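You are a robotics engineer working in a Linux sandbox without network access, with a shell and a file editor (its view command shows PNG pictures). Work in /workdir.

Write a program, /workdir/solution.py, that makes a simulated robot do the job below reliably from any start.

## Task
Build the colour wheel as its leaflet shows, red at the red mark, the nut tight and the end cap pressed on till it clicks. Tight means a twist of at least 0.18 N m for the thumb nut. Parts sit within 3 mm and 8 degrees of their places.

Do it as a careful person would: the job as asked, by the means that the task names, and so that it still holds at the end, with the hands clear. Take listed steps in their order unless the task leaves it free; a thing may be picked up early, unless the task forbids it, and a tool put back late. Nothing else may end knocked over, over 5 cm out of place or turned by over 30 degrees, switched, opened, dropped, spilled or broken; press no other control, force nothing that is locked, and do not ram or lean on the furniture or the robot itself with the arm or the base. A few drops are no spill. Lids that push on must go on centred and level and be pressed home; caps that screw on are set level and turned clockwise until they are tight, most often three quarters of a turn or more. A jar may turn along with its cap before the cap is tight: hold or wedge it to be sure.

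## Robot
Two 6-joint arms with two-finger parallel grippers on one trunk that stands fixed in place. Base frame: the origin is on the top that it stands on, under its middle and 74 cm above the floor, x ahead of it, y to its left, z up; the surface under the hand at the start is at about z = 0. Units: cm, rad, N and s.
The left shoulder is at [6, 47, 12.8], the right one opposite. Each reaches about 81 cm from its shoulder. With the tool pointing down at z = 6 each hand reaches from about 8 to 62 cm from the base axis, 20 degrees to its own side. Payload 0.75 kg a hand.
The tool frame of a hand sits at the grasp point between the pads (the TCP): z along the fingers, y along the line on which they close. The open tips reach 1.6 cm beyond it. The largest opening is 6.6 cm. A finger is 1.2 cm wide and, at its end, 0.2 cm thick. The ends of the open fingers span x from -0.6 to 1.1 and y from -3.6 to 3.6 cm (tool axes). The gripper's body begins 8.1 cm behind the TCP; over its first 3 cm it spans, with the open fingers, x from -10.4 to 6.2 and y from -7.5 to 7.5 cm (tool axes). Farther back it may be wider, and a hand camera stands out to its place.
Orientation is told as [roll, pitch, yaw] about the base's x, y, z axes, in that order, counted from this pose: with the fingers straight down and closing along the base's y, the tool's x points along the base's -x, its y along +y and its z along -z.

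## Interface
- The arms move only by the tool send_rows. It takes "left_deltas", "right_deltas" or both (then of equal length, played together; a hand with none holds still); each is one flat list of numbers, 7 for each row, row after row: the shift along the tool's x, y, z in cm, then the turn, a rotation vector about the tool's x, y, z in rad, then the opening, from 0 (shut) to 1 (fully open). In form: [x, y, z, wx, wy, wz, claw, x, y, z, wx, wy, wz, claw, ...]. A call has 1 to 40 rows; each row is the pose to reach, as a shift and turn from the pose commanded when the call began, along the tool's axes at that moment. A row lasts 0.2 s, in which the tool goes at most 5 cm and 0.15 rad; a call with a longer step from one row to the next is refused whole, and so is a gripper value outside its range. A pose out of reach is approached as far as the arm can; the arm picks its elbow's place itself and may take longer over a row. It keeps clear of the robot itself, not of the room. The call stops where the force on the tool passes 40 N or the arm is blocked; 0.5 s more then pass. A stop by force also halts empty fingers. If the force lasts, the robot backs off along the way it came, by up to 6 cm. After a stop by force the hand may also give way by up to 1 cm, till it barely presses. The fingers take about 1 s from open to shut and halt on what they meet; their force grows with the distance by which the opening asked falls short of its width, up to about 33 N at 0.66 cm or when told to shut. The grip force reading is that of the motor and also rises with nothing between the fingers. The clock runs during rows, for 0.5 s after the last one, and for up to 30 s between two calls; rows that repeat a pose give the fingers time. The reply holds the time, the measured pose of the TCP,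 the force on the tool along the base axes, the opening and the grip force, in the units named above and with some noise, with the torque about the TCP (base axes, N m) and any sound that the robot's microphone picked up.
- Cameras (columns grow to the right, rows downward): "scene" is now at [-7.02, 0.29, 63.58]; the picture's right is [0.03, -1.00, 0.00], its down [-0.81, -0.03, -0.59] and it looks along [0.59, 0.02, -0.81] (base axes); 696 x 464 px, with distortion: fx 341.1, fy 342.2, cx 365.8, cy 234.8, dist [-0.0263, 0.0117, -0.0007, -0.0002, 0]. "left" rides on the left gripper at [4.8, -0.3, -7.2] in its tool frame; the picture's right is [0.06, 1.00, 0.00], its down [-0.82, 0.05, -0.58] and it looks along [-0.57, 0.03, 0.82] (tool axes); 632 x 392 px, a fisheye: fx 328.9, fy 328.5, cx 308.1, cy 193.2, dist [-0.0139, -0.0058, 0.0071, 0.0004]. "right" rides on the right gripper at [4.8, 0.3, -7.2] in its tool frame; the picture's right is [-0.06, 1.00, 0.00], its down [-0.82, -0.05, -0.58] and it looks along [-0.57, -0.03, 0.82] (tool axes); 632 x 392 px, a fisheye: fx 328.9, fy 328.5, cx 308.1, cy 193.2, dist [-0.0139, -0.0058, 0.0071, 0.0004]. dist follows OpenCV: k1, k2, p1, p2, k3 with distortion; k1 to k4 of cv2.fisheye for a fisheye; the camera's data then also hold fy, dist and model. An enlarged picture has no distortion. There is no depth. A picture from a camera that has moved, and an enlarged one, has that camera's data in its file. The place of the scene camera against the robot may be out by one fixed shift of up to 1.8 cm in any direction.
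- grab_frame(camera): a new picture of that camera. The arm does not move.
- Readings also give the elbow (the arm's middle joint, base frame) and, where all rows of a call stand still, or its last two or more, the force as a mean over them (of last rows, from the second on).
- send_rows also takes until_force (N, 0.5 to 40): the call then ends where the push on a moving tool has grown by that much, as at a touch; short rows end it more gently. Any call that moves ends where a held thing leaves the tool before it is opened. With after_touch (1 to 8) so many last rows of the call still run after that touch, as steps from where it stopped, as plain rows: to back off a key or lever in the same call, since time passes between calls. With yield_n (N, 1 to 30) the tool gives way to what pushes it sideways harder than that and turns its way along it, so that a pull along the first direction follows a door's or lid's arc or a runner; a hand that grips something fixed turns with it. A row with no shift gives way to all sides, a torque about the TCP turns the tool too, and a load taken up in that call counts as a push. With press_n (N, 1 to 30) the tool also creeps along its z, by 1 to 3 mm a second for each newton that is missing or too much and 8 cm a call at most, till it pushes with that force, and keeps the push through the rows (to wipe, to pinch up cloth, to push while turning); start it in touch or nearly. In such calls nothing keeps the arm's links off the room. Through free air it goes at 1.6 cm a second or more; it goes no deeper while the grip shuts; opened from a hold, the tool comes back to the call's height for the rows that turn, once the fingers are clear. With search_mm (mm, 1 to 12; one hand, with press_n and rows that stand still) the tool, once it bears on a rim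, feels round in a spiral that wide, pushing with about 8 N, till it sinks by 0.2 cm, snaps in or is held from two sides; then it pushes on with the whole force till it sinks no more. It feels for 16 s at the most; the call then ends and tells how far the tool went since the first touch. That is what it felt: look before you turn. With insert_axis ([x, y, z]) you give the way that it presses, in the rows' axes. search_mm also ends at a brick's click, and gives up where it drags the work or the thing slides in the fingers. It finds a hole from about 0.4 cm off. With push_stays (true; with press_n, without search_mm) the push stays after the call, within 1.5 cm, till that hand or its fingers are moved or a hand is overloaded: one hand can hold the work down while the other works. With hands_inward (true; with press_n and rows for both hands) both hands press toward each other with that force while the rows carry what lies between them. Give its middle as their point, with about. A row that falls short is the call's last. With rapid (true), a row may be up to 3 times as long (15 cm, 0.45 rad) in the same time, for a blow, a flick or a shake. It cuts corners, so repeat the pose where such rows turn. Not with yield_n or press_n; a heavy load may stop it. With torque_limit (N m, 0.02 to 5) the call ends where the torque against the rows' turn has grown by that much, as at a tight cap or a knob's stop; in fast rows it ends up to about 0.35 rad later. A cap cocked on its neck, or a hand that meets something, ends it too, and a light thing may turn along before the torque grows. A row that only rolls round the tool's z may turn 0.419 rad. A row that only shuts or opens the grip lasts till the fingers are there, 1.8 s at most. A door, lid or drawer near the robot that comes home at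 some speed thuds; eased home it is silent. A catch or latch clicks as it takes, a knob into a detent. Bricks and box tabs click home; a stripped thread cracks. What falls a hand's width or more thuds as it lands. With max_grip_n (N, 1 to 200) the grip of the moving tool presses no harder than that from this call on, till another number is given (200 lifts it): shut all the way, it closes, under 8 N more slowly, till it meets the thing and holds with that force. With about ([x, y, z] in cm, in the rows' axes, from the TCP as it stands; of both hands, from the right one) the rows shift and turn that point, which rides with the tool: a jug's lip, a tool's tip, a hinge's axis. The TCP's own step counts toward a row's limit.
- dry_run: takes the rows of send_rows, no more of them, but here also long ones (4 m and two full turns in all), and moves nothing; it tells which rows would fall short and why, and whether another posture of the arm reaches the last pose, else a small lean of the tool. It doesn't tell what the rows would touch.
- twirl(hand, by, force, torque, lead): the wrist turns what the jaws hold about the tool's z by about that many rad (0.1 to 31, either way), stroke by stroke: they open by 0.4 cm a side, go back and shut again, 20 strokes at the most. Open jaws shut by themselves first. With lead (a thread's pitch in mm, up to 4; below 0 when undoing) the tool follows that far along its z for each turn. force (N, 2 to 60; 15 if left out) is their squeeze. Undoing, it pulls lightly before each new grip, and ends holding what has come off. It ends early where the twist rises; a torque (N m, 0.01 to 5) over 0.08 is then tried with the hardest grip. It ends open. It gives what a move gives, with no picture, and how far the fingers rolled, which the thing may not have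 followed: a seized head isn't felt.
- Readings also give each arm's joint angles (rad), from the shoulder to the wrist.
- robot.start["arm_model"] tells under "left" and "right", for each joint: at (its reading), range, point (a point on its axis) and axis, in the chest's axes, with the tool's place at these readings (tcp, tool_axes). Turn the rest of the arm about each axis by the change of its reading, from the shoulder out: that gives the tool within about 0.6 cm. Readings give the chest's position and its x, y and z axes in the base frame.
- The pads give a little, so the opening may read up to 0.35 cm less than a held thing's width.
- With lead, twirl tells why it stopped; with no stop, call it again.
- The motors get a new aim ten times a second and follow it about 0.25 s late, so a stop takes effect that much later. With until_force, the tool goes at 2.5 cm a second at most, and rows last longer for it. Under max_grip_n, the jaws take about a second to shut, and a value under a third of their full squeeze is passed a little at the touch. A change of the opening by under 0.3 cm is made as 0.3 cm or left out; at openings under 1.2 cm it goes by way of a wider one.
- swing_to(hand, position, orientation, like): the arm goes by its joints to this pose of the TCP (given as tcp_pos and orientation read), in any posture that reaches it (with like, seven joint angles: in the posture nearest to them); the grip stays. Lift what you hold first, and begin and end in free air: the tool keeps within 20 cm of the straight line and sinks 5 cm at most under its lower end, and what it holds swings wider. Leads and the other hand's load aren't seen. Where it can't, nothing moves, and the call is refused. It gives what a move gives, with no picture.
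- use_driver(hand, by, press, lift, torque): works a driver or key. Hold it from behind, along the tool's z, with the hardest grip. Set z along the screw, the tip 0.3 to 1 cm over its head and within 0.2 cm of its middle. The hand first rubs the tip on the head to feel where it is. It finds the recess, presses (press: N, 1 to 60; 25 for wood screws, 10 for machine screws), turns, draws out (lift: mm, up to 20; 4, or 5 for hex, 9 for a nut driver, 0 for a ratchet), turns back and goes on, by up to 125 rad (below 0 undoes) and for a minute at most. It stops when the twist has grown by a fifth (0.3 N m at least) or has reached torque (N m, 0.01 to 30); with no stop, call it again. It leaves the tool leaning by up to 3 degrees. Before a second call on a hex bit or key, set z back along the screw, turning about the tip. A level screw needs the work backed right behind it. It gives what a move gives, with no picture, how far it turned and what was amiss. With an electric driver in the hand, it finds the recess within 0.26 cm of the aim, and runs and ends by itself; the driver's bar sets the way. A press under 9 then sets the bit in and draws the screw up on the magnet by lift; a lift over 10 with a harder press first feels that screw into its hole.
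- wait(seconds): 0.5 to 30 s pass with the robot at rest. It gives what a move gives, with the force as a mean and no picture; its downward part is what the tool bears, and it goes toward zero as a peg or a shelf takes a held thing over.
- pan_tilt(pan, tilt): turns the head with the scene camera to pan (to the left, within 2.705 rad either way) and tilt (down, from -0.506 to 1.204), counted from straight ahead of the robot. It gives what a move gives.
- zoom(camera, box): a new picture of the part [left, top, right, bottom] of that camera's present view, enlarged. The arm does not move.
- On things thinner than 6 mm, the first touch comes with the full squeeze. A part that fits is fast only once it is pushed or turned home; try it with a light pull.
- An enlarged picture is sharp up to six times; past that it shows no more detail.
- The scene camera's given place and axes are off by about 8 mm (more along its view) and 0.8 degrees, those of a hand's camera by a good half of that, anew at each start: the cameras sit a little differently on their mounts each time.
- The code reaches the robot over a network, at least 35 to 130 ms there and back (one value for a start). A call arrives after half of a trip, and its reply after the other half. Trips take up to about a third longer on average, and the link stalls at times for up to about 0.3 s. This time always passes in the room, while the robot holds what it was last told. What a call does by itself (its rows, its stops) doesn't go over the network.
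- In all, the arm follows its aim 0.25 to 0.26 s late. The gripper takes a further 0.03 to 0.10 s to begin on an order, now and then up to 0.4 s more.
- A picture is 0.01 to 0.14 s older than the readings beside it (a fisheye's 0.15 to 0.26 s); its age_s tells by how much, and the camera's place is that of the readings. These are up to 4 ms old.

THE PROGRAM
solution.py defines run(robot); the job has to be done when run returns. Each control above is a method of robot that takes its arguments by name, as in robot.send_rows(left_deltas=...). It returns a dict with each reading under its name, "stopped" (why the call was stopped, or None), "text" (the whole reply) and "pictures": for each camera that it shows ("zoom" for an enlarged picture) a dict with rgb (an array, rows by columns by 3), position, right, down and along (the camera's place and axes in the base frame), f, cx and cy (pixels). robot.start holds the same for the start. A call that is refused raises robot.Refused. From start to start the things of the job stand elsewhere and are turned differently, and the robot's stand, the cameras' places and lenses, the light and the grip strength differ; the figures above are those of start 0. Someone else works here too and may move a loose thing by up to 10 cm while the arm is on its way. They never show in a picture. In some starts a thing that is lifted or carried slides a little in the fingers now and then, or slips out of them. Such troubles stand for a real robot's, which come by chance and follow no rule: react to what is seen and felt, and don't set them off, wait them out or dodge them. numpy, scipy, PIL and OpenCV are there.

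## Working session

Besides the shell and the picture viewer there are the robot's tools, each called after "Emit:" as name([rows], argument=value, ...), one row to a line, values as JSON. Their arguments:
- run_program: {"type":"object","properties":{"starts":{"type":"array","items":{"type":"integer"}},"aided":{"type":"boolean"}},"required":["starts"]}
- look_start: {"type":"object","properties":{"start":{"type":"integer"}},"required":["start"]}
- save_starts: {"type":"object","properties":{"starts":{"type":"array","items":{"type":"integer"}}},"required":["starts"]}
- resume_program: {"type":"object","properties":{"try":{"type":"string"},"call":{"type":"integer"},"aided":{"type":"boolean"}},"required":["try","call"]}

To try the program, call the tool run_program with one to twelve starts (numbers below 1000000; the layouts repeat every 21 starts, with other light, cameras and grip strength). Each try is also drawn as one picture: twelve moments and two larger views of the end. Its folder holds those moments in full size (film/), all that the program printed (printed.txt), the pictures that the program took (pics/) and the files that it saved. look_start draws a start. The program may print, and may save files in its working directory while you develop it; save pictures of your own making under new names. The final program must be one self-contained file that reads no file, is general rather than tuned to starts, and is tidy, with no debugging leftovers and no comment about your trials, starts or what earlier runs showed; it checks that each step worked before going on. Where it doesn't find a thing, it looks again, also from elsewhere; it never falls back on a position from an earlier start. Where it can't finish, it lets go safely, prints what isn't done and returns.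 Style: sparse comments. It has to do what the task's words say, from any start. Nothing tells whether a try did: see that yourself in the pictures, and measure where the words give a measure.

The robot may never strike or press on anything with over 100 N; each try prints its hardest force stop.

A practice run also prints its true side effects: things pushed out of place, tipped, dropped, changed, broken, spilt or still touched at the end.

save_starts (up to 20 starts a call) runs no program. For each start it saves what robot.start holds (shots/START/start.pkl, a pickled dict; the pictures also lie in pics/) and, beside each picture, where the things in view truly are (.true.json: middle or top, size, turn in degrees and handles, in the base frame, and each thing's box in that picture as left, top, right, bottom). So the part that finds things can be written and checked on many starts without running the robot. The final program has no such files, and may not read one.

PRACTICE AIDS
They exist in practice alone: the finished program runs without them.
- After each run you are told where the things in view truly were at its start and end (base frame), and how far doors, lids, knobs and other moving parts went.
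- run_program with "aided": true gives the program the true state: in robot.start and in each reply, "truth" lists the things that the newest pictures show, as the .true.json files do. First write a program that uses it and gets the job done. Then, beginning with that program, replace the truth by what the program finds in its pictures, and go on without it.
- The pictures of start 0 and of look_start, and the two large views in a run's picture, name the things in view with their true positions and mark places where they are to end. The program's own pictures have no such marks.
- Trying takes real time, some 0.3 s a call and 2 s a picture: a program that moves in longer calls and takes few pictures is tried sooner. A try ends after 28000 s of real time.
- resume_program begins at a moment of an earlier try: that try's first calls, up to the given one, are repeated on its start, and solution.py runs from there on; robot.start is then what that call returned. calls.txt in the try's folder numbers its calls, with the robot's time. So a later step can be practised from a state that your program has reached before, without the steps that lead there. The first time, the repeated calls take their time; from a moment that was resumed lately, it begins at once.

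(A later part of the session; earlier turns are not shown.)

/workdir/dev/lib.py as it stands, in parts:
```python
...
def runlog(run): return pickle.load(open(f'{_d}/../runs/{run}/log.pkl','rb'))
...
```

```bash
cd /workdir/dev && python - <<'E'
from lib import *
for r in sorted(glob.glob('../runs/02[4569]*'))+['../runs/028_start8']:
    d=runlog(r[8:]); R=np.array([l[2]['right_elbow']+[l[2]['right_joint angles'][1]] for l in d['log'] if 'right_elbow' in l[2]]); L=np.array([l[2]['left_elbow']+[l[2]['left_joint angles'][1]] for l in d['log'] if 'left_elbow' in l[2]])
    print(r[8:],R[R[:,1].argmin()],R[:,0].min(),L[L[:,1].argmax()],L[:,0].min())
E
ls ../shots/0/pics ../start0/pics
```

```text
024_start17 [  5.31  -49.39   43.31   -0.278] -2.61 [ 2.41  47.5   43.21  -0.314] -2.4
024_start2 [  3.7   -50.38   43.09   -0.332] -2.71 [ 3.39  55.8   41.98  -0.503] -2.4
024_start6 [  3.69  -54.59   42.28   -0.457] -2.7 [-2.29  47.02  42.3   -0.469] -2.71
024_start9 [ -2.52  -47.02   42.2    -0.476] -2.69 [ 3.79  53.9   42.51  -0.436] -2.31
025_start10 [  4.    -53.29   42.7    -0.414] -2.68 [ 3.89  54.9   42.31  -0.466] -2.49
025_start11 [  3.21  -49.11   43.19   -0.311] -2.51 [ 2.19  47.51  43.1   -0.321] -2.42
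025_start12 [  3.71  -48.5    43.3    -0.284] -2.6 [ 4.51  50.71  43.11  -0.326] -2.5
025_start15 [  1.49 -55.68  41.8   -0.52] -2.61 [ 2.61  47.49  43.19  -0.307] -2.39
025_start23 [  4.01  -50.1    43.19   -0.316] -2.49 [ 3.69  54.49  42.4   -0.456] -2.6
026_start13 [ -2.21  -47.01   42.3    -0.468] -2.32 [-0.11  55.71  41.5   -0.552] -2.59
026_start14 [  3.7   -54.62   42.31   -0.459] -2.7 [ 3.11  55.2   42.12  -0.483] -2.2
026_start16 [  0.3   -47.41   42.9    -0.384] -2.42 [12.1   50.31  42.59   0.031] -2.71
026_start18 [  3.91  -48.78   43.3    -0.286] -2.42 [-2.1   47.01  42.28  -0.463] -2.51
026_start19 [  0.91  -51.61   42.59   -0.422] -2.42 [ 2.19 52.3  42.71 -0.41] -2.3
026_start8 [  3.99 -49.01  43.3   -0.29] -2.79 [ 3.59  51.29  43.    -0.358] -2.49
029_start8 [ -2.4   -47.01   42.2    -0.473] -2.4 [ 4.21  48.79  43.29  -0.279] -2.09
028_start8 [  1.71  -57.61   41.2    -0.579] -2.39 [14.3  47.02 42.22  0.08] -2.22
../shots/0/pics:
000_left.json
000_left.png
000_left.true.json
000_right.json
000_right.png
000_right.true.json
000_scene.json
000_scene.png
000_scene.true.json

../start0/pics:
000_left.json
000_left.png
000_right.json
000_right.png
000_scene.json
000_scene.png
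```

View /workdir/runs/029_start8/film.png

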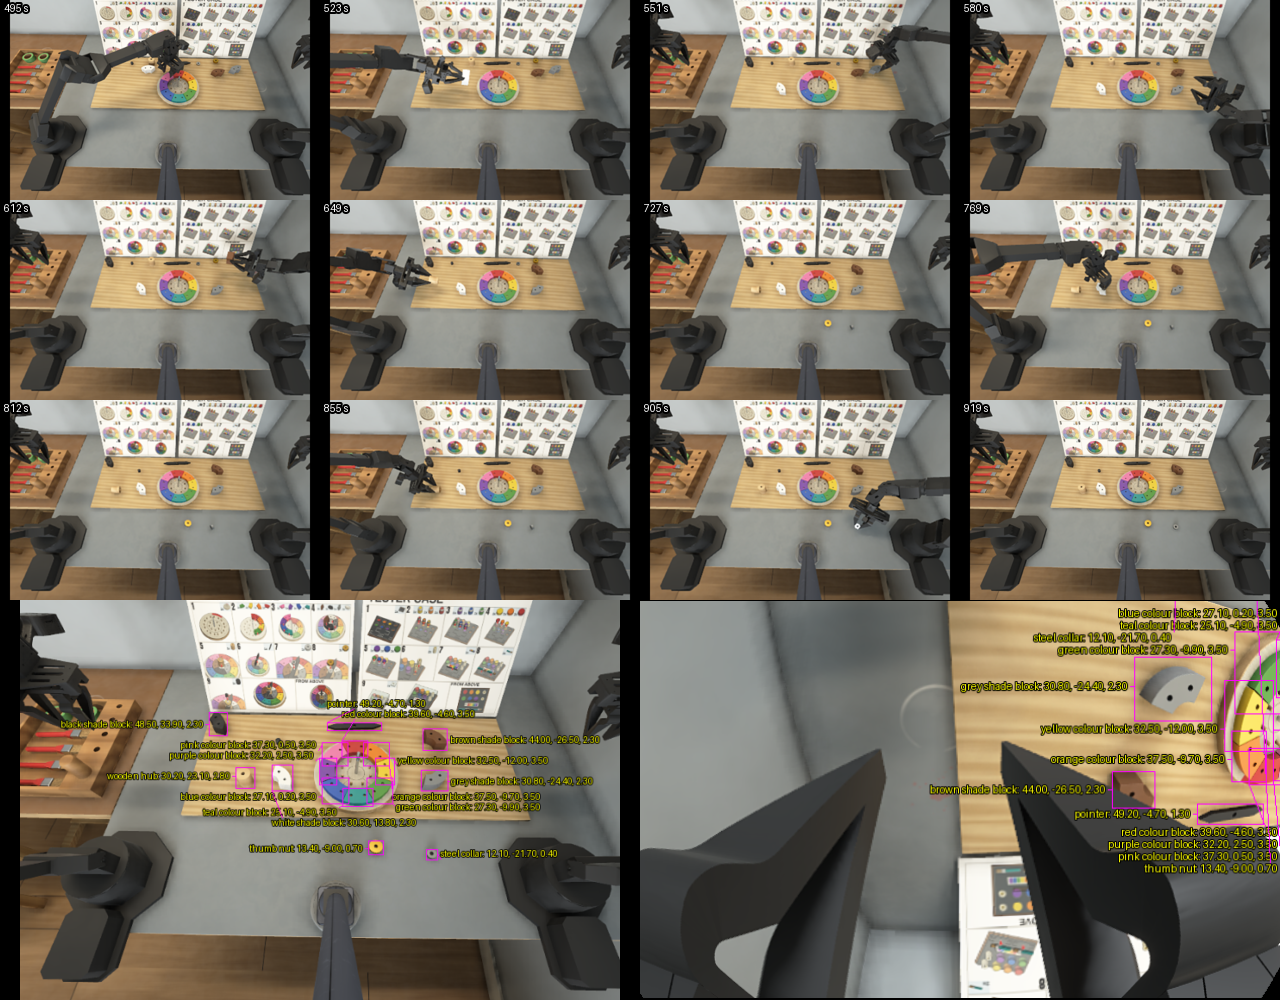

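```bash
cd /workdir/dev; ls; wc -l src/*
```

```text
base0.py
build.sh
c1.py
c2.py
dev.py
drop.py
e.py
e1.py
e2.py
e3.py
e4.py
ed.py
f1.py
f2.py
g0.py
j1.py
j2.py
j3.py
j4.py
j5.py
k0.py
k1.py
k2.py
lib.py
m1.py
m2.py
m3.py
m4.py
m5.py
m6.py
m7.py
m8.py
m9.py
meas.txt
mont.py
n.sh
nut.py
nut2.py
p1.py
p2.py
q1.py
q2.py
q3.py
r.sh
s1.py
s2.py
scene_T.pkl
slips.py
src
src_019
src_020
src_025
src_026
st.py
t.py
t1.py
tip.py
v.py
vv.py
w1.py
w2.py
x1.py
x2.py
x3.py
x4.py
   98 src/a_geom.py
  145 src/b_shapes.py
  125 src/b_zparts.py
  160 src/c_view.py
  175 src/d_find.py
   58 src/d_table.py
  277 src/e_arm.py
  782 src/f_build.py
   14 src/g_run.py
 1834 total
```

```bash
cd /workdir/dev; cat src/a_geom.py src/b_shapes.py src/b_zparts.py
```

```text
"""Builds the colour wheel. Lengths are in cm, angles in rad.

The working frame is the wheel's: origin at the foot of the post, x toward the red mark, z up.
"""
import functools
import itertools
import time
from types import SimpleNamespace

import cv2
import numpy as np
from numpy.linalg import inv, norm
from scipy.ndimage import gaussian_filter1d, maximum_filter1d, uniform_filter1d
from scipy.optimize import least_squares
from scipy.sparse.csgraph import dijkstra
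from scipy.spatial.transform import Rotation

PI = np.pi
BOARD, TABLE = -1.8, -2.7
RIM, POST_TOP, POST_RADIUS, PEG_TOP, CAP_TOP = 10.72, 8.3, 0.4, 1.0, 1.5
TIP, PAD_X, FULL_OPEN = 1.6, 0.3, 6.6
DOWN = np.diag([-1.0, 1.0, -1.0, 1.0])


class Trouble(Exception):
    """A step did not work out."""


# ---------------------------------------------------------------- geometry

def pose(x=0.0, y=0.0, z=0.0, rx=0.0, ry=0.0, rz=0.0):
    T = np.eye(4)
    T[:3, :3] = cv2.Rodrigues(np.array([rx, ry, rz], float))[0]
    T[:3, 3] = x, y, z
    return T


def unpose(T):
    return np.r_[T[:3, 3], Rotation.from_matrix(T[:3, :3]).as_rotvec()]


def frame(axes, origin):
    T = np.eye(4)
    T[:3, :3] = Rotation.from_matrix(np.array(axes, float).T).as_matrix()
    T[:3, 3] = origin
    return T


def apply(T, points):
    if T.ndim > 2:
        return points @ T[..., :3, :3].swapaxes(-1, -2) + T[..., None, :3, 3]
    return np.asarray(points) @ T[:3, :3].T + T[:3, 3]


def polar(r, angle, z=0.0):
    r, angle, z = np.broadcast_arrays(r, angle, z)
    return np.stack([r * np.cos(angle), r * np.sin(angle), z], -1).astype(float)


def yaw_of(T):
    return np.arctan2(T[1, 0] - T[0, 1], T[0, 0] + T[1, 1])


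def tilt_of(T):
    return np.arccos(np.clip(T[2, 2], -1, 1))


def tipped(T):
    return tilt_of(T) > 0.9


def apart(A, B, axes=3):
    """How far poses are apart, with their turn counted as a length."""
    return norm((A - B)[..., :axes, 3], axis=-1) + 4 * norm((A - B)[..., :3, :3], axis=(-2, -1))


def first(items):
    return items[0]


def raised(T, height):
    return pose(z=height) @ T


def at_height(T, z):
    return raised(T, z - T[2, 3])


def line(a, b, spacing):
    count = max(2, round(norm(np.subtract(b, a)) / spacing))
    return np.linspace(a, b, count + 1)[:-1]


def arc(radius, start, end, spacing):
    count = max(12, round(abs(end - start) * radius / spacing))
    return polar(radius, np.linspace(start, end, count + 1)[:-1])


# ---------------------------------------------------------------- shapes

STEP, LINE, DOUBLE_LINE = 0, 1, 2


def edges(points, tangents, kind=STEP, level=0.0, weight=1.0):
    """Rows of x, y, z, tangent, kind, the level above which things hide the edge, and weight."""
    rows = np.empty((len(points), 9))
    rows[:, :3], rows[:, 3:6], rows[:, 6:] = points, tangents, (kind, level, weight)
    return rows


def ring(radius, count, centre=(0, 0, 0), **more):
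    angle = np.arange(count) * 2 * PI / count
    return edges(polar(radius, angle) + centre, polar(1, angle + PI / 2), **more)


def moved(T, rows):
    return np.c_[apply(T, rows[:, :3]), rows[:, 3:6] @ T[:3, :3].T, rows[:, 6:]]


class Shape:
    """An outline with round holes, extruded from z = foot to z = height and gripped across y."""

    def __init__(self, outline, height, width, depth, holes=(), bore=0.0, foot=0.0, spin=0.0):
        self.outline, self.height, self.width, self.depth, self.foot = outline, height, width, depth, foot
        self.holes, self.bore, self.spin, self.faint, self.sides = holes, bore, spin, 0.05, [PI / 2]
        self.size, self.solid = norm(outline, axis=1).max(), np.vstack([outline, outline + (0, 0, height)])
        self.turns = np.array([pose(rz=a) for a in np.arange(0, 2 * PI - 0.01, spin or PI / 12)])
        self.reversed = pose(z=height, ry=PI)

    def attitudes(self):
        """The poses in which it rests, centred on the origin: upright, then on each of its sides."""
        yield np.eye(4)
        for side in self.sides:
            T = pose(rx=-PI / 2) @ pose(rz=PI / 2 - side)
            points = apply(T, self.solid)
            yield pose(*-points.mean(0)[:2], -points[:, 2].min()) @ T

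    def faces(self, eye):
        """The heights of the face that is nearer to an eye and of the other one, and whether the first shows."""
        near, far = sorted((self.height, self.foot), key=lambda z: abs(z - eye[2]))
        return near, far, not self.foot <= eye[2] <= self.height

    def edges(self, view, T, level=1.0, weight=1.0):
        """The edges that a camera sees when the shape lies at T in its frame."""
        eye = inv(T)[:3, 3]
        near, far, face_on = self.faces(eye)
        chord = np.roll(self.outline, -1, 0) - self.outline
        along = chord / norm(chord, axis=1, keepdims=True)
        middle = self.outline + chord / 2
        facing = ((eye - middle) * np.cross(along, (0, 0, 1))).sum(1) > 0
        top, foot = middle + (0, 0, near), middle + (0, 0, far)
        uv, normal = view.normals(T, top, along)
        distinct = abs(((view.project(apply(T, foot)) - uv) * normal).sum(1)) > 5
        rows = [edges(top, along, STEP, level, weight)[np.where(facing, distinct, face_on)],
                edges(foot, along, STEP, level - 0.5, weight)[facing]]
        convex = np.cross(np.roll(along, 1, 0), along)[:, 2] > 0
        for corner in self.outline[convex & (facing != np.roll(facing, 1))]:
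            side = line((0, 0, self.foot), (0, 0, self.height), 0.25)[1:]
            rows.append(edges(corner + side, (0, 0, 1), STEP, level, weight))
        rows += [ring(self.bore, 16, (x, y, near), level=level, weight=weight) for x, y in self.holes if face_on]
        return np.vstack(rows)


def sector(inner, outer, half, height, depth, hole, gap):
    """A block of a ring; its y axis points away from the wheel's middle."""
    a, b = half - gap / outer, half - gap / inner
    outline = np.vstack([arc(outer, -a, a, 0.25), line(polar(outer, a), polar(inner, b), 0.25),
                         arc(inner, b, -b, 0.25), line(polar(inner, -b), polar(outer, -a), 0.25)])
    radius = (inner + outer) / 2
    shape = Shape(apply(pose(y=-radius, rz=PI / 2), outline), height, outer - inner, depth,
                  [(side * hole[1], hole[0] - radius) for side in (-1, 1)], 0.34, spin=2 * PI)
    shape.radius, shape.sides = radius, [PI / 2, -PI / 2, -half]
    return shape


def disc(radius, height, depth=0.0, bore=0.0, foot=0.0):
    outline = polar(radius, np.arange(48) * 2 * PI / 48)
    return Shape(outline, height, 2 * radius, depth, [(0, 0)] if bore else [], bore, foot)


def needle(half, shoulder, width, height, depth, bore):
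    corners = [(half, 0, 0), (shoulder, width / 2, 0), (-shoulder, width / 2, 0)]
    corners = np.vstack([corners, np.negative(corners)])
    outline = np.vstack([line(a, b, 0.3) for a, b in zip(corners, np.roll(corners, -1, 0))])
    return Shape(outline, height, width, depth, [(0, 0)], bore, spin=PI)


COLOUR_BLOCK = sector(5.5, 9.39, PI / 8, 1.5, 1.15, (7.265, 1.6), 0.07)
SHADE_BLOCK = sector(2.23, 5.29, PI / 4, 2.7, 1.0, (3.48, 1.4), 0.07)
HUB = disc(1.75, 3.8, 1.0, 0.45)
HUB.faint = 0.025
POINTER = needle(7.8, 5.8, 1.8, 0.8, 0.62, 0.45)
COLLAR = disc(1.1, 0.8, 0.62, 0.45)
NUT = disc(1.5, 1.4, 1.0, 0.425, foot=0.5)
CAP = disc(0.745, 1.15, 0.8)
NUT.reversed = CAP.reversed = np.eye(4)
WHEEL = disc(RIM, PEG_TOP)
MOUNT, SHOULDER, FOOT = disc(11.2, 1.0), disc(7.0, 9.0), disc(5.6, 1.0)
POST = disc(POST_RADIUS, POST_TOP - 0.1)


def wheel_print():
    rows = [ring(2.19, 24, kind=LINE), ring(5.32, 60, kind=DOUBLE_LINE), ring(9.3, 100, kind=LINE), ring(RIM, 100)]
    for count, inner, outer in ((8, 5.7, 9.1), (4, 2.5, 5.1)):
        for angle in (np.arange(count) + 0.5) * 2 * PI / count:
            rows.append(edges(line(polar(inner, angle), polar(outer, angle), 0.3), polar(1, angle), LINE))
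    for angle in (-MARK, MARK):
        rows.append(edges(line(polar(9.6, angle), polar(10.6, angle), 0.15), polar(1, angle)))
    return np.vstack(rows)


@functools.cache
def finger_hull(side, width):
    """Four corners at each of many sections through a finger, in the tool's frame."""
    section = [(0.55, 0.0, 0.2, TIP), (2.3, 0.4, 2.3, -3.7), (2.8, 0.5, 2.6, -5.6)]
    rings = [[(PAD_X + sx * x, side * (width / 2 + y), z) for sx in (-1, 1) for y in (near, far)]
             for x, near, far, z in section]
    return np.vstack([np.linspace(a, b, 12) for a, b in zip(rings, rings[1:])])


def finger_edges(width):
    rows = []
    for side in (-1, 1):
        corner = np.array([-0.18, side * width / 2, TIP])
        for way in ((0.9, 0, 0), (-0.8, side * 0.215, -2.5)):
            rows.append(edges(np.linspace(corner, corner + way, 14)[1:], way / norm(way)))
    return np.vstack(rows)


def gripper_body():
    """Points on the outside of the gripper's body and its camera, in the tool's frame."""
    boxes = [((-10.4, -7.5, -11.1), (6.2, 7.5, -8.1)), ((2.5, -2.5, -9.0), (7.5, 2.5, -6.3))]
    return np.array([point for low, high in boxes for point in itertools.product(
        *(np.linspace(a, b, int((b - a) / 2) + 2) for a, b in zip(low, high)))])


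MARK = np.radians(21.0)
PRINT = wheel_print()
BODY = gripper_body()
SHUT_TIPS = np.vstack([np.linspace(*finger_hull(side, 0)[[0, 11]], 60).reshape(-1, 3) for side in (-1, 1)])
PALM = np.array([(x, side * y, z) for x, y, z in ((6.6, 1.5, -11.9), (0, 8, -8.9), (-4, 7, -10.3)) for side in (-1, 1)])


# ---------------------------------------------------------------- parts and grips

LEANS = (0, 0.2, -0.2, 0.35, -0.35, 0.45, -0.45, 0.55, -0.55, -0.62)
BARE_HAND = SimpleNamespace(tool=np.eye(4), turns=np.eye(4)[None], opening=0.0)


class Grip:
    """A way to hold a shape: the tool's pose in the shape's frame.

    The rough ones only serve to bring a part from an awkward place to a better one.
    """

    def __init__(self, shape, flip, lean, roll, along):
        self.width, self.opening, self.turns, self.rest = shape.width, shape.width + 1.2, shape.turns, np.eye(4)
        self.cost = lean_cost(lean) + 40 * abs(roll) + 8 * abs(along)
        self.rough = any((roll, along, abs(lean) > 0.4))
        self.unfit = 60 * (lean != 0 and shape is SHADE_BLOCK)
        depth = shape.depth - abs(roll) * shape.width / 2
        beyond = (depth / 2 - 0.5 * abs(np.sin(lean))) / np.cos(lean)
        at = pose(y=-shape.radius) @ pose(rz=along) @ pose(y=shape.radius) if along else np.eye(4)
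        self.tool = (at @ pose(z=shape.height - depth / 2, rz=flip) @ pose(rx=roll) @ pose(ry=lean) @ DOWN
                     @ pose(-PAD_X, 0, beyond - TIP))


class Righting:
    """A way to hold a shape that has tipped over, and the tilt at which it is let go to fall upright."""
    rough = True

    def __init__(self, shape, width, point, lean, twist, depth, tilt):
        self.width, self.opening, self.turns, self.cost = width, width + 1.2, shape.turns, 25 * (tilt > 1)
        heading = pose(rz=np.arctan2(point[1], point[0]))
        self.tool = pose(*point) @ heading @ pose(ry=lean) @ pose(rz=twist) @ DOWN @ pose(-PAD_X, 0, depth - TIP)
        pivot = heading @ pose(apply(inv(heading), shape.outline)[:, 0].min())
        self.rest = pivot @ pose(ry=-tilt) @ inv(pivot)


class Push:
    """A way to shove a shape with the shut fingertips: where the tool begins and how it shifts."""
    GAP, opening = 0.9, 0.0

    def __init__(self, shape, point, way, result, yaw, lean):
        self.result, self.cost = result, lean_cost(lean) + 0.3 * norm(way)
        tool = pose(rz=yaw) @ pose(ry=lean) @ DOWN
        x, y, z = apply(tool, SHUT_TIPS).T
        low, inner = z < z.min() + max(shape.height - 0.7, 0.3), np.sign(np.cross(point, way)[2])
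        back = pose(-x[low].max() - self.GAP, -inner * (inner * y[low]).max(), 0.4 - z.min())
        self.tool = pose(*point, rz=np.arctan2(way[1], way[0])) @ back @ tool
        self.shift = pose(*way * (1 + self.GAP / norm(way)))


def lean_cost(lean):
    return 8 * abs(lean) + 12 * lean ** 2


@functools.cache
def grips(shape):
    flips = (0, PI) if shape.spin > PI else (0,)
    alongs = (0, 0.22, -0.22) if shape is COLOUR_BLOCK else (0,)
    rolls = [roll for roll in (0, 0.1, -0.1, 0.18, -0.18) if abs(roll) * shape.width < shape.depth - 0.4]
    return [Grip(shape, *how) for how in itertools.product(flips, LEANS, rolls, alongs)]


@functools.cache
def rightings(shape):
    """Grips by the two faces, which may also just move a shape, and for round shapes grips across them."""
    height = CAP_TOP if shape is CAP else shape.height
    tilt = min(np.arctan2(shape.width, height) - 0.2, 0.8)
    points = shape.outline[::len(shape.outline) // 20 if shape.spin else len(shape.outline)] + (0, 0, height / 2)
    found = [Righting(shape, height, point, PI / 2, twist, min(1.2, 0.65 * shape.width), tilt)
             for point, twist, tilt in itertools.product(points, (PI / 2, -PI / 2), (tilt, PI / 2))]
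    if not shape.spin:
        found += [Righting(shape, shape.width, (0, 0, max(0.6 * height, height - 1.2)), lean, twist, 0.4, tilt)
                  for lean, twist in itertools.product((1.0, 1.15, 1.3), (0, PI))]
    return found


@functools.cache
def strokes(shape):
    """For each stroke that shoves a shape without slipping: the pushes with all turns and leans of the tool."""
    stances = list(itertools.product(np.arange(16) * PI / 8, (0, 0.25, -0.25, 0.45, -0.45, 0.58, -0.58, -0.68)))
    chord = np.roll(shape.outline, -1, 0) - shape.outline
    inward = np.cross((0, 0, 1), chord / norm(chord, axis=1, keepdims=True))
    smooth = np.flatnonzero((np.roll(inward, 2, 0) * np.roll(inward, -3, 0)).sum(1) > 0.7)
    found = []
    for i, slant in itertools.product(smooth[::len(smooth) // 14], (-0.4, 0, 0.4)):
        step, result = apply(pose(rz=slant), 0.25 * inward[i]), np.eye(4)
        lever = np.cross((0, 0, 1), shape.outline[i])
        for count in range(1, 25):
            local = step @ result[:3, :3]
            if local @ inward[i] < 0.75 * norm(step):
                break
            turn = lever @ local / (0.45 * shape.size ** 2 + lever @ lever)
            result = result @ pose(*(local - turn * lever), rz=turn)
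            if count in (10, 16, 24):
                found.append([Push(shape, shape.outline[i], count * step, result, *stance) for stance in stances])
    return found


class Part:
    def __init__(self, name, shape, colour, seat):
        self.name, self.shape, self.colour, self.seat = name, shape, colour, seat
        self.top = seat[2, 3] + shape.height
        self.lies, self.missed, self.upset = None, [], False


def leaflet():
    """The parts in the order of the leaflet, with their colours (see tones) and their seats."""
    colours = dict(red=(-0.69, 0.86, 0.04), orange=(-0.74, 0.53, -0.87), yellow=(-0.2, 0.1, -0.85),
                   green=(-0.52, -0.46, -0.54), teal=(-0.67, -0.96, 0.07), blue=(-0.47, -0.31, 0.58),
                   purple=(-0.72, 0.39, 0.8), pink=(-0.03, 0.52, 0.37))
    shades = dict(white=(0.22, -0.03, 0.07), grey=(-0.49, -0.04, 0.07), black=(-1.05, -0.01, 0.08),
                  brown=(-0.86, 0.31, -0.21))
    parts = []
    for shape, names in ((COLOUR_BLOCK, colours), (SHADE_BLOCK, shades)):
        for k, (name, colour) in enumerate(names.items()):
            seat = pose(rz=-2 * PI * k / len(names)) @ pose(shape.radius, rz=-PI / 2)
            parts.append(Part(name + " block", shape, colour, seat))
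    z = 0.0
    for name, shape, colour in (("hub", HUB, (-0.2, 0.15, -0.24)), ("pointer", POINTER, (-1.08, -0.02, 0.06)),
                                ("collar", COLLAR, (-0.3, 0.0, 0.03)), ("thumb nut", NUT, (-0.82, 0.21, -0.9))):
        parts.append(Part(name, shape, colour, pose(z=z)))
        z += shape.height
    return parts + [Part("end cap", CAP, (-1.2, -0.01, 0.06), pose(z=POST_TOP + 0.5 - CAP_TOP))]
```

```bash
cd /workdir/dev; cat src/c_view.py src/d_find.py src/d_table.py
```

```text
# ---------------------------------------------------------------- pictures

HIDDEN = 250.0


class View:
    """A picture with its lens, and a map of what covers what."""

    def __init__(self, picture):
        self.image = picture["rgb"].astype(np.float32)
        self.size = np.array(self.image.shape[1::-1])
        self.f = np.array([picture["f"], picture.get("fy", picture["f"])])
        self.centre = np.array([picture["cx"], picture["cy"]])
        self.model, self.k = picture.get("model"), picture.get("dist")
        self.stated = frame([picture["right"], picture["down"], picture["along"]], picture["position"])
        self.levels = np.zeros(self.image.shape[:2], np.float32)
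        self.shadow = 0.6 if self.model == "fisheye" else 0.2

    def project(self, points):
        xy, z, k = points[..., :2], points[..., 2:], self.k
        if self.model == "fisheye":
            r = norm(xy, axis=-1, keepdims=True) + 1e-9
            t = np.minimum(np.arctan2(r, z), 1.5)
            xy = xy / r * t * np.polyval([k[3], k[2], k[1], k[0], 1], t * t)
        else:
            xy = np.clip(xy / np.maximum(z, 0.1), -20, 20)
            if self.model:
                r2 = np.minimum((xy * xy).sum(-1, keepdims=True), 3)
                p = np.array([k[3], k[2]])
                xy = xy * (np.polyval([k[4], k[1], k[0], 1], r2) + 2 * (xy @ p)[..., None]) + r2 * p
        return xy * self.f + self.centre

    def normals(self, T, points, tangents):
        uv = self.project(apply(T, points))
        along = self.project(apply(T, points + 0.01 * tangents)) - uv
        return uv, along[:, ::-1] * (1, -1) / (norm(along, axis=1, keepdims=True) + 1e-12)

    def sample(self, uv):
        return cv2.remap(self.image, uv.astype(np.float32), None, cv2.INTER_LINEAR, borderMode=cv2.BORDER_REPLICATE)

    @staticmethod
    def level_at(levels, uv):
        return cv2.remap(levels, uv.astype(np.float32), None, cv2.INTER_NEAREST, borderValue=HIDDEN)

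    def paint(self, levels, points, level, margin=0):
        corners = np.rint(self.project(points) * 8).astype(np.int32)
        cv2.fillPoly(levels, [corners], level, shift=3)
        if margin:
            cv2.polylines(levels, [corners], True, level, 2 * margin, shift=3)

    def cover(self, shape, T, level, levels=None, margin=0):
        levels = self.levels if levels is None else levels
        for z in np.linspace(shape.foot, shape.height, int(4 + 20 * shape.height / shape.size ** 1.5)):
            self.paint(levels, apply(T, shape.outline + (0, 0, z)), level - 0.5, margin)
        self.paint(levels, apply(T, shape.outline + (0, 0, shape.height)), level)

    def cover_fingers(self, tool, width):
        for side in (-1, 1):
            hull = self.project(apply(tool, finger_hull(side, width)))
            for a, b in zip(hull, hull[1:]):
                corners = cv2.convexHull(np.rint(np.vstack([a, b])).astype(np.int32))
                cv2.fillPoly(self.levels, [corners], HIDDEN)
                cv2.polylines(self.levels, [corners], True, HIDDEN, int(self.f[0] / 70))

    def top_view(self, T, centre, half, z, scale):
        """The plane at height z around centre, x along the rows and y along the columns."""
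        x, y = (np.arange(-h, h + 1e-6, scale) + c for c, h in zip(centre, half))
        grid = np.stack(np.broadcast_arrays(x[:, None], y[None], z), -1)
        uv = self.project(apply(T, grid))
        return grid, self.sample(uv), self.level_at(self.levels, uv) == 0

    def responses(self, T, rows, span, levels):
        """How much each edge shows at each half pixel across it."""
        uv, normal = self.normals(T, rows[:, :3], rows[:, 3:6])
        across = uv[:, None] + np.arange(-span - 4, span + 4.1, 0.5)[:, None] * normal[:, None]
        along = normal[:, None, ::-1] * (1, -1)
        strip = sum(self.sample(across + k * along) for k in (-1, 0, 1))
        strip /= strip.mean((1, 2), keepdims=True) + 60

        def at(k):
            return strip[:, 8 + k:strip.shape[1] - 8 + k]

        def dip(half, inner):
            floor = sum(at(k) for k in range(-inner, inner + 1)) / (2 * inner + 1)
            return 2 * (np.minimum(at(half), at(-half)) - floor).min(-1)

        kind = rows[:, 6:7]
        response = np.where(kind == STEP, norm(at(2) - at(-2), axis=-1), np.where(kind == LINE, dip(6, 1), dip(8, 4)))
        hidden = self.level_at(levels, across) > rows[:, 7:8]
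        hidden = maximum_filter1d(hidden, 7, axis=1)[:, 8:-8]
        return uv, normal, np.where(hidden, 0, np.maximum(response, 0)), ~hidden[:, 2 * span]

    def jacobian(self, T, rows, uv, normal):
        shifted = [self.project(apply(T @ pose(*e), rows[:, :3])) for e in np.eye(6) * 1e-4]
        return ((np.array(shifted) - uv) * normal).sum(-1).T / 1e-4

    def fit(self, T, model, sigma, spans, faint=0.05, axes=np.eye(3)):
        """Refines the pose T of a model in the camera's frame; sigma tells how far off it may be along some axes.

        Wide spans are searched at random, narrow ones by least squares. Returns the pose,
        the share of the visible edges that were found, and their number.
        """
        prior, weights = T, np.kron(np.eye(2), axes) / np.reshape(sigma, (6, 1))
        sure = weights.T @ weights
        random = np.random.default_rng(0)
        for span in spans:
            rows, levels = model(T)
            uv, normal, response, visible = self.responses(T, rows, span, levels)
            if visible.sum() < 10:
                return T, 0.0, 0
            J = self.jacobian(T, rows, uv, normal)
            away = unpose(inv(prior) @ T)
            step = np.zeros(6)
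            if span > 6:
                score = np.clip(response / (4 * faint), 0, 1) * rows[:, 8:9]
                spread = np.linalg.cholesky(inv(J[visible].T @ J[visible] * 9 / span ** 2 / visible.sum() + sure))
                for scale in (0.7, 0.45, 0.3, 0.18, 0.1):
                    blur = max(1.0, span * scale * 0.3)
                    soft = gaussian_filter1d(maximum_filter1d(score, int(2 * blur) | 1, axis=1), blur, axis=1)
                    tries = step + random.normal(size=(600, 6)) @ spread.T * scale
                    column = np.clip(np.rint((tries @ J.T + span) * 2).astype(int), 0, 4 * span)
                    total = soft[np.arange(len(J)), column].sum(1) - 0.5 * np.square((tries + away) @ weights.T).sum(1)
                    step = tries[np.argsort(-total)[:6]].mean(0)
            else:
                offsets = np.arange(-span, span + 0.1, 0.5)
                peaks = np.where(response[:, 1:-1] >= np.maximum(response[:, 2:], response[:, :-2]), response[:, 1:-1], 0)
                j = 1 + np.argmax(peaks * np.exp(-0.5 * (offsets[1:-1] / span) ** 2), 1)
                i = np.arange(len(J))
                a, b, c = response[i, j - 1], response[i, j], response[i, j + 1]
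                found = offsets[j] + np.clip(0.25 * (a - c) / np.minimum(a - 2 * b + c, -1e-6), -0.3, 0.3)
                strength = np.clip((peaks[i, j - 1] - faint) / (2 * faint), 0, 1) * visible * (np.minimum(a, c) > 0)
                for _ in range(6):
                    w = rows[:, 8] * strength / (1 + ((found - J @ step) * 5 / span) ** 2)
                    step = np.linalg.solve(J.T @ (J * w[:, None]) + sure, J.T @ (w * found) - sure @ away)
            T = T @ pose(*step)
        good = ((strength > 0) & (abs(found - J @ step) < 1.0)).sum()
        return T, good / visible.sum(), good

    def fit_shape(self, shape, T, sigma, spans, axes=np.eye(3)):
        def model(T):
            levels = np.zeros_like(self.levels)
            near, _, face_on = shape.faces(inv(T)[:3, 3])
            self.paint(levels, apply(T, shape.outline + (0, 0, near)), float(face_on))
            levels = cv2.erode(levels, np.ones((5, 5), np.uint8))
            return shape.edges(self, T), np.maximum(levels, self.levels)
        return self.fit(T, model, sigma, spans, shape.faint, axes)

    def fit_wheel(self, T, placed, sigma, spans):
        def model(T):
            levels, rows = np.zeros_like(self.levels), [PRINT]
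            for shape, seat in sorted(placed, key=lambda item: item[0].height + item[1][2, 3]):
                level = 10 * (shape.height + seat[2, 3])
                self.cover(shape, T @ seat, level, levels)
                if len(shape.holes) == 2:
                    rows.append(moved(seat, shape.edges(self, T @ seat, level, 0.3)[::2]))
            self.cover(POST, T, 10 * POST_TOP, levels)
            return np.vstack(rows), np.maximum(levels, self.levels)
        return self.fit(T, model, sigma, spans)


# ---------------------------------------------------------------- finding things

BY_OUTLINE = 1.0


def find_wheel(view, guess, reach, fitted=()):
    """The pose of the wheel in the camera's frame, sought by its pale rim within reach of a guess."""
    scale = 0.25
    grid, top, seen = view.top_view(guess, (0, 0), (reach + 14, reach + 14), 0, scale)
    pale = np.log(top[..., 2] + 10)
    pale[~seen] = pale[seen].mean()
    r = np.hypot(*np.mgrid[-52:53, -52:53]) * scale
    face, around = (r < RIM) & (r > (9.6 if fitted else -1)), (r > RIM) & (r < 13)
    score = cv2.matchTemplate(pale, (face / face.sum() - around / around.sum()).astype(np.float32), cv2.TM_CCORR)
    i, j = np.unravel_index(score.argmax(), score.shape)
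    angles = np.arange(180) * PI / 90

    def marked(T):
        """For each turn of the wheel, how much of the red mark shows where it belongs, or may be hidden there."""
        uv = view.project(apply(T, polar(np.linspace(9.4, 10.8, 6)[:, None], angles)))
        rim = view.sample(uv)
        red = tones(rim, np.median(rim[2:4], (0, 1)))[..., 1] > 0.6
        red = np.maximum(red, 0.35 * (view.level_at(view.levels, uv) > 0))
        return uniform_filter1d(np.minimum(2 * red.mean(0), 1), 21, mode="wrap")

    def refine(T):
        T, share, count = view.fit_wheel(T, fitted, (1, 1, 1, 0.05, 0.05, 0.08), (30, 15, 8, 4, 3, 2))
        as_guessed = abs(yaw_of(inv(guess) @ T)) < 0.2
        fits.append((share * count * (0.5 + marked(T)[0]) * (1.3 if as_guessed else 1), T, share))
        return T

    fits = []
    for turn in (0, 0.3, -0.3):
        T = refine(guess @ pose(*grid[i + 52, j + 52], rz=turn))
        refine(T @ pose(rz=angles[marked(T).argmax()]))
        _, T, share = max(fits, key=first)
        if share > 0.7:
            break
    return T, share


def tones(rgb, white):
    """Log lightness, redness and blueness against the wheel's bare face."""
    c = np.log((rgb + 8) / (white + 8))
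    return np.stack([c.mean(-1), c[..., 0] - c[..., 1], c[..., 2] - c[..., 1]], -1)


def likeness(tone, part, shadow):
    """1 where a tone fits a part's colour, which a shadow may darken by the given amount."""
    colour, leeway = part.colour, {HUB: 2, COLLAR: 1.5}.get(part.shape, 1)
    light = tone[..., 0] - colour[0]
    light = np.where(light < 0, np.minimum(light + shadow, 0), light * (0.4 if part.shape is COLLAR else 1))
    hue = np.array(colour[1:])
    strength = np.clip(tone[..., 1:] @ hue / (hue @ hue), 0.7, 1.2)
    off = norm(tone[..., 1:] - strength[..., None] * hue, axis=-1)
    return np.exp(-0.5 * ((light / (0.22 + 0.3 * norm(hue))) ** 2 + (off / (0.09 + 0.08 * norm(hue))) ** 2) / leeway ** 2)


def grain(image, floor):
    """The direction of the edges at each pixel as a vector of the doubled angle, shorter where they are faint."""
    x, y = np.gradient(np.atleast_3d(image), axis=(0, 1))
    return np.dstack([(x * x - y * y).sum(-1), 2 * (x * y).sum(-1)]) / ((x * x + y * y).sum(-1, keepdims=True) + floor ** 2)


def stencils(shape, T, slant, scale):
    """Filters for the face of a shape against its surroundings, its holes and its outline, as they show at z = 0."""
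    half = int((shape.size + 0.9 + tipped(T) * shape.height) / scale)
    face, holes = np.zeros((2, 2 * half + 1, 2 * half + 1), np.uint8)

    def cells(points):
        points = apply(T, points)
        return np.rint(((points - points[:, 2:] * slant)[:, 1::-1] / scale + half) * 8).astype(np.int32)

    near, _, face_on = shape.faces(apply(inv(T), 40 * slant))
    cv2.fillPoly(face, [cv2.convexHull(cells(shape.solid)) if tipped(T) else cells(shape.outline + (0, 0, near))], 1, shift=3)
    for x, y in shape.holes if face_on else ():
        cv2.fillPoly(holes, [cells(ring(0.8 * shape.bore, 12, (x, y, near))[:, :3])], 1, shift=3)
    outline = grain(cv2.GaussianBlur(np.float32(face > holes), (0, 0), 0.7), 0.3)
    around = cv2.distanceTransform(1 - face, cv2.DIST_L2, 3) * scale
    band = (around > 0.1) & (around < 0.8)
    face = cv2.erode(face, np.ones((3, 3), np.uint8)) > cv2.dilate(holes, np.ones((3, 3), np.uint8))
    face, band, holes = (np.float32(cells / max(cells.sum(), 1)) for cells in (face, band, holes))
    return face - 0.6 * band, (holes - 2 * face) * holes.any(), outline / norm(outline, axis=-1).sum()


def bare_face(view, T):
    uv = view.project(apply(T, polar(np.array([[6.3], [8.5], [10]]), np.arange(60) * PI / 30)))
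    return np.median(view.sample(uv)[view.level_at(view.levels, uv) == 0], 0)


def candidates(view, part, attitude, centre, half, foot, scale, count):
    """Likely places of a part in an attitude around centre, with their scores, the best first."""
    shape = part.shape
    middle = apply(attitude, shape.solid.mean(0) if tipped(attitude) else (0, 0, shape.height))[2]
    z = foot + (CAP_TOP / 2 if shape is CAP else middle)
    slant = (view.pose[:3, 3] - (*centre, z)) / (view.pose[2, 3] - z)
    grid, top, seen = view.top_view(inv(view.pose), centre, np.add(half, shape.size + 1), z, scale / 2)
    lines = grain(cv2.GaussianBlur(np.log(top + 20), (0, 0), 0.7), 0.04) * seen[..., None]
    grid, seen, top, lines = grid[::2, ::2], seen[::2, ::2], *(cv2.GaussianBlur(x, (0, 0), 1.0)[::2, ::2] for x in (top, lines))
    tone = tones(top, view.white).astype(np.float32)
    like = (likeness(tone, part, view.shadow + 0.3 * tipped(attitude)) * seen).astype(np.float32)
    plug = cv2.getStructuringElement(cv2.MORPH_ELLIPSE, (int(1.3 / scale) | 1,) * 2)
    dark = np.clip(cv2.morphologyEx(tone[..., 0].copy(), cv2.MORPH_BLACKHAT, plug) / 0.7, 0, 1)
    dark *= cv2.morphologyEx(like, cv2.MORPH_CLOSE, plug)
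    by_face, by_holes = (0.1, 1.0) if shape is HUB else (0.8, 0.9 if shape.bore else 0)  # the hub has the colour of the board
    best, best_yaw = np.full(like.shape, -1.0), np.zeros(like.shape)
    yaws = np.arange(0, 2 * PI if tipped(attitude) else max(shape.spin, 0.01), 4 * scale / max(shape.size, shape.height))
    for yaw in yaws if like.max() > 0.3 else []:
        face, holes, outline = stencils(shape, pose(z=-middle, rz=yaw) @ attitude, slant, scale)
        score = by_face * cv2.filter2D(like, -1, face) + by_holes * cv2.filter2D(dark, -1, holes)
        score += BY_OUTLINE * sum(cv2.filter2D(lines[..., k], -1, outline[..., k]) for k in (0, 1))
        best_yaw[score > best] = yaw
        best = np.maximum(best, score)
    best[(abs(grid[..., :2] - centre) > half).any(-1)] = -1
    found = []
    while len(found) < count and best.max() > 0.15:
        i = np.unravel_index(best.argmax(), best.shape)
        found.append((best[i], pose(*grid[i][:2], foot, rz=best_yaw[i])))
        best[norm(grid - grid[i], axis=-1) < 2] = -1
    return found


def colour_match(view, part, T):
    """How well a part that lies at T in the camera's frame shows its colour."""
    shape, lying = part.shape, tipped(view.pose @ T)
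    uv = view.project(apply(T, np.multiply.outer((0.68, 0.85), shape.outline) + (0, 0, shape.height / (1 + lying))))
    seen = view.level_at(view.levels, uv) == 0
    like = likeness(tones(view.sample(uv), view.white), part, view.shadow + 0.3 * lying)
    return like[seen].sum() / max(seen.sum(), seen.size / 2)


def measure(view, part, guess, sigma):
    """Refines a rough pose of a part. Returns how well it fits, and the pose."""
    span = int(np.clip(view.f[0] / norm((guess - view.pose)[:3, 3]) * (0.8 + sigma), 7, 30))
    spans = [s for s in (span, span // 2) if s > 6] + [5, 3, 2]
    sigma = 0.4, 0.4, 0.1 + 2 * sigma, sigma, sigma, 0.12
    T, share, _ = view.fit_shape(part.shape, inv(view.pose) @ guess, sigma, spans, guess[:3, :3])
    return share * colour_match(view, part, T) ** 0.5, view.pose @ T


def rests(view, shape, T, table):
    """Ways in which a shape may rest, with their uncertainty, if it shows where it would at T."""
    eye, top = view.pose[:3, 3], apply(T, (0, 0, shape.height))
    above = top[2] - apply(T, shape.solid)[:, 2].min()
    low, high, slope = table.support(shape, T)
    ways = [(foot, 0) for foot in np.linspace(low, high, 2 * max(1, round(high - low)) + 1)[1::2]]
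    ways += [(low + 0.5 * (high - low), steep) for steep in (1, 1.7) if high > low and not tipped(T)]
    for foot, steep in ways:
        centre = eye + (top - eye) * (foot + above - eye[2]) / (top[2] - eye[2])
        tilt = pose(*centre, *np.clip(steep * np.cross(slope, (0, 0, 1)), -0.7, 0.7))
        yield tilt @ pose(*-top) @ T, 0.2 if high > low else 0.02 + 0.04 * tipped(T)


def measure_near(view, part, attitude, place, scale, table):
    """The fits of a part in an attitude near a rough place."""
    shape, fits = part.shape, []
    for _, place in candidates(view, part, attitude, place[:2, 3], (1.3, 1.3), place[2, 3], scale, 1):
        for flip in (0, PI) if shape.spin > PI else (0,):
            fits += [measure(view, part, *rest) for rest in rests(view, shape, place @ pose(rz=flip) @ attitude, table)]
    return [(fit, T) for fit, T in fits if table.bears(apply(T, shape.solid))]


def locate(views, part, table, guess=None):
    """The best fitting pose of a part in any of some (view, centre, half size, height), and how well it fits."""
    coarse, attitudes = min(0.4, part.shape.width / 8), list(part.shape.attitudes())[:None if part.upset else 1]
    fits = [(0.0, None)] + [measure(view, part, guess, 0.1 if tipped(guess) else 0.02 + tilt_of(guess) / 2)
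                            for view, *_ in views if guess is not None]
    for looks in attitudes[:2]:
        rough = [(score, view, place) for view, centre, half, foot in views if max(map(first, fits)) < 0.8
                 for score, place in candidates(view, part, looks, centre, half, foot, coarse, 5) if table.bears(place[:3, 3])]
        rough.sort(key=lambda item: -item[0])
        for (rank, (score, view, place)), attitude in itertools.product(enumerate(rough[:12]), attitudes):
            if max(map(first, fits)) < (0.9 if rank < 5 and score > 0.6 * rough[0][0] else 0.55):
                fits += measure_near(view, part, attitude, place, coarse / 2.5, table)
    return max(fits, key=first)
# ---------------------------------------------------------------- the table

class Table:
    """What stands where, as a map of heights."""
    CELL, CORNER, SIZE = 0.25, np.array([-60.0, -90.0]), (480, 720)

    def __init__(self, view, base, shoulders):
        grid, top, seen = view.top_view(inv(view.pose), (0, 0), (30, 60), BOARD, 0.25)
        tone = tones(cv2.GaussianBlur(top, (0, 0), 1), view.white)
        wood = (tone[..., 1] - tone[..., 2] > 0.22) & (tone[..., 1] > 0.05) & (tone[..., 2] < -0.1) & seen
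        wood = cv2.morphologyEx(wood.astype(np.uint8), cv2.MORPH_OPEN, np.ones((5, 5), np.uint8))
        wood[norm(grid[..., :2], axis=-1) < RIM + 1] = 1
        labels = cv2.connectedComponents(wood)[1]
        wood = labels == labels[120, 240]
        local = apply(inv(base), grid[wood])
        spans = []
        for axis in (0, 1):
            counts, bins = np.histogram(local[:, axis], np.arange(-100, 100, 0.5))
            full = np.flatnonzero(counts > 0.5 * np.percentile(counts[counts > 0], 70))
            spans.append((bins[full[0]], bins[full[-1] + 1]))
        (near, far), (right, left) = self.spans = spans
        cells = np.stack(np.indices(self.SIZE), -1) * self.CELL + self.CORNER
        x, y, _ = np.moveaxis(apply(inv(base), np.dstack([cells, np.zeros(self.SIZE)])), -1, 0)
        self.floor = self.surface = np.where((x > near) & (y > right) & (y < left), BOARD, TABLE).astype(np.float32)
        leaflets = np.where(x > far, BOARD + 1.25 * (x - far), TABLE)
        walls = np.where(np.hypot(x, y) < 4, 80, np.where(abs(y) > 58, 12, TABLE))
        self.robot = [(FOOT, base)] + [(shape, base @ pose(*at[:2])) for at in shoulders for shape in (MOUNT, SHOULDER)]
        self.fixed = np.maximum.reduce([self.floor, leaflets, walls]).astype(np.float32)

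    def at(self, heights, points):
        cells = np.clip(np.rint((points[..., :2] - self.CORNER) / self.CELL).astype(int), 0, np.subtract(self.SIZE, 1))
        return heights[cells[..., 0], cells[..., 1]]

    def bears(self, points):
        """Whether something can lie there, or would be within the leaflets."""
        return (self.at(self.fixed, points) - self.at(self.floor, points)).mean() < 0.35

    def support(self, shape, T):
        """The lowest and the highest at which a shape may rest there, and the slope of the ground."""
        around = apply(T, 1.15 * shape.outline)
        under = self.at(self.surface, around)
        core = self.at(self.surface, apply(T, polar(min(shape.size, 1.2), np.arange(8) * PI / 4)))
        slope = np.linalg.lstsq(around - around.mean(0), under - under.mean(), rcond=1e-3)[0] * (1, 1, 0)
        if under.max() > BOARD + 0.1:
            return min(under.min(), 0.0), under.max(), slope
        return core.min() if core.min() == under.max() else under.min(), under.max(), slope

    def heights(self, things, margin, ground=None):
        """The map with some (shape, pose) on it, everything widened by a margin."""
        heights = (self.fixed if ground is None else ground).copy()
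        for top, shape, T in sorted(((apply(T, shape.solid)[:, 2].max(), shape, T) for shape, T in things), key=first):
            cells = np.rint((apply(T, shape.solid)[:, :2] - self.CORNER) / self.CELL)[:, ::-1].astype(np.int32)
            cv2.fillPoly(heights, [cv2.convexHull(cells) if tipped(T) else cells[:len(shape.outline)]], float(top))
        width = 2 * round(margin / self.CELL) + 1
        return cv2.dilate(heights, cv2.getStructuringElement(cv2.MORPH_ELLIPSE, (width, width)))

    def clearance(self, heights, points):
        return (points[..., 2] - self.at(heights, points)).min(-1)
```

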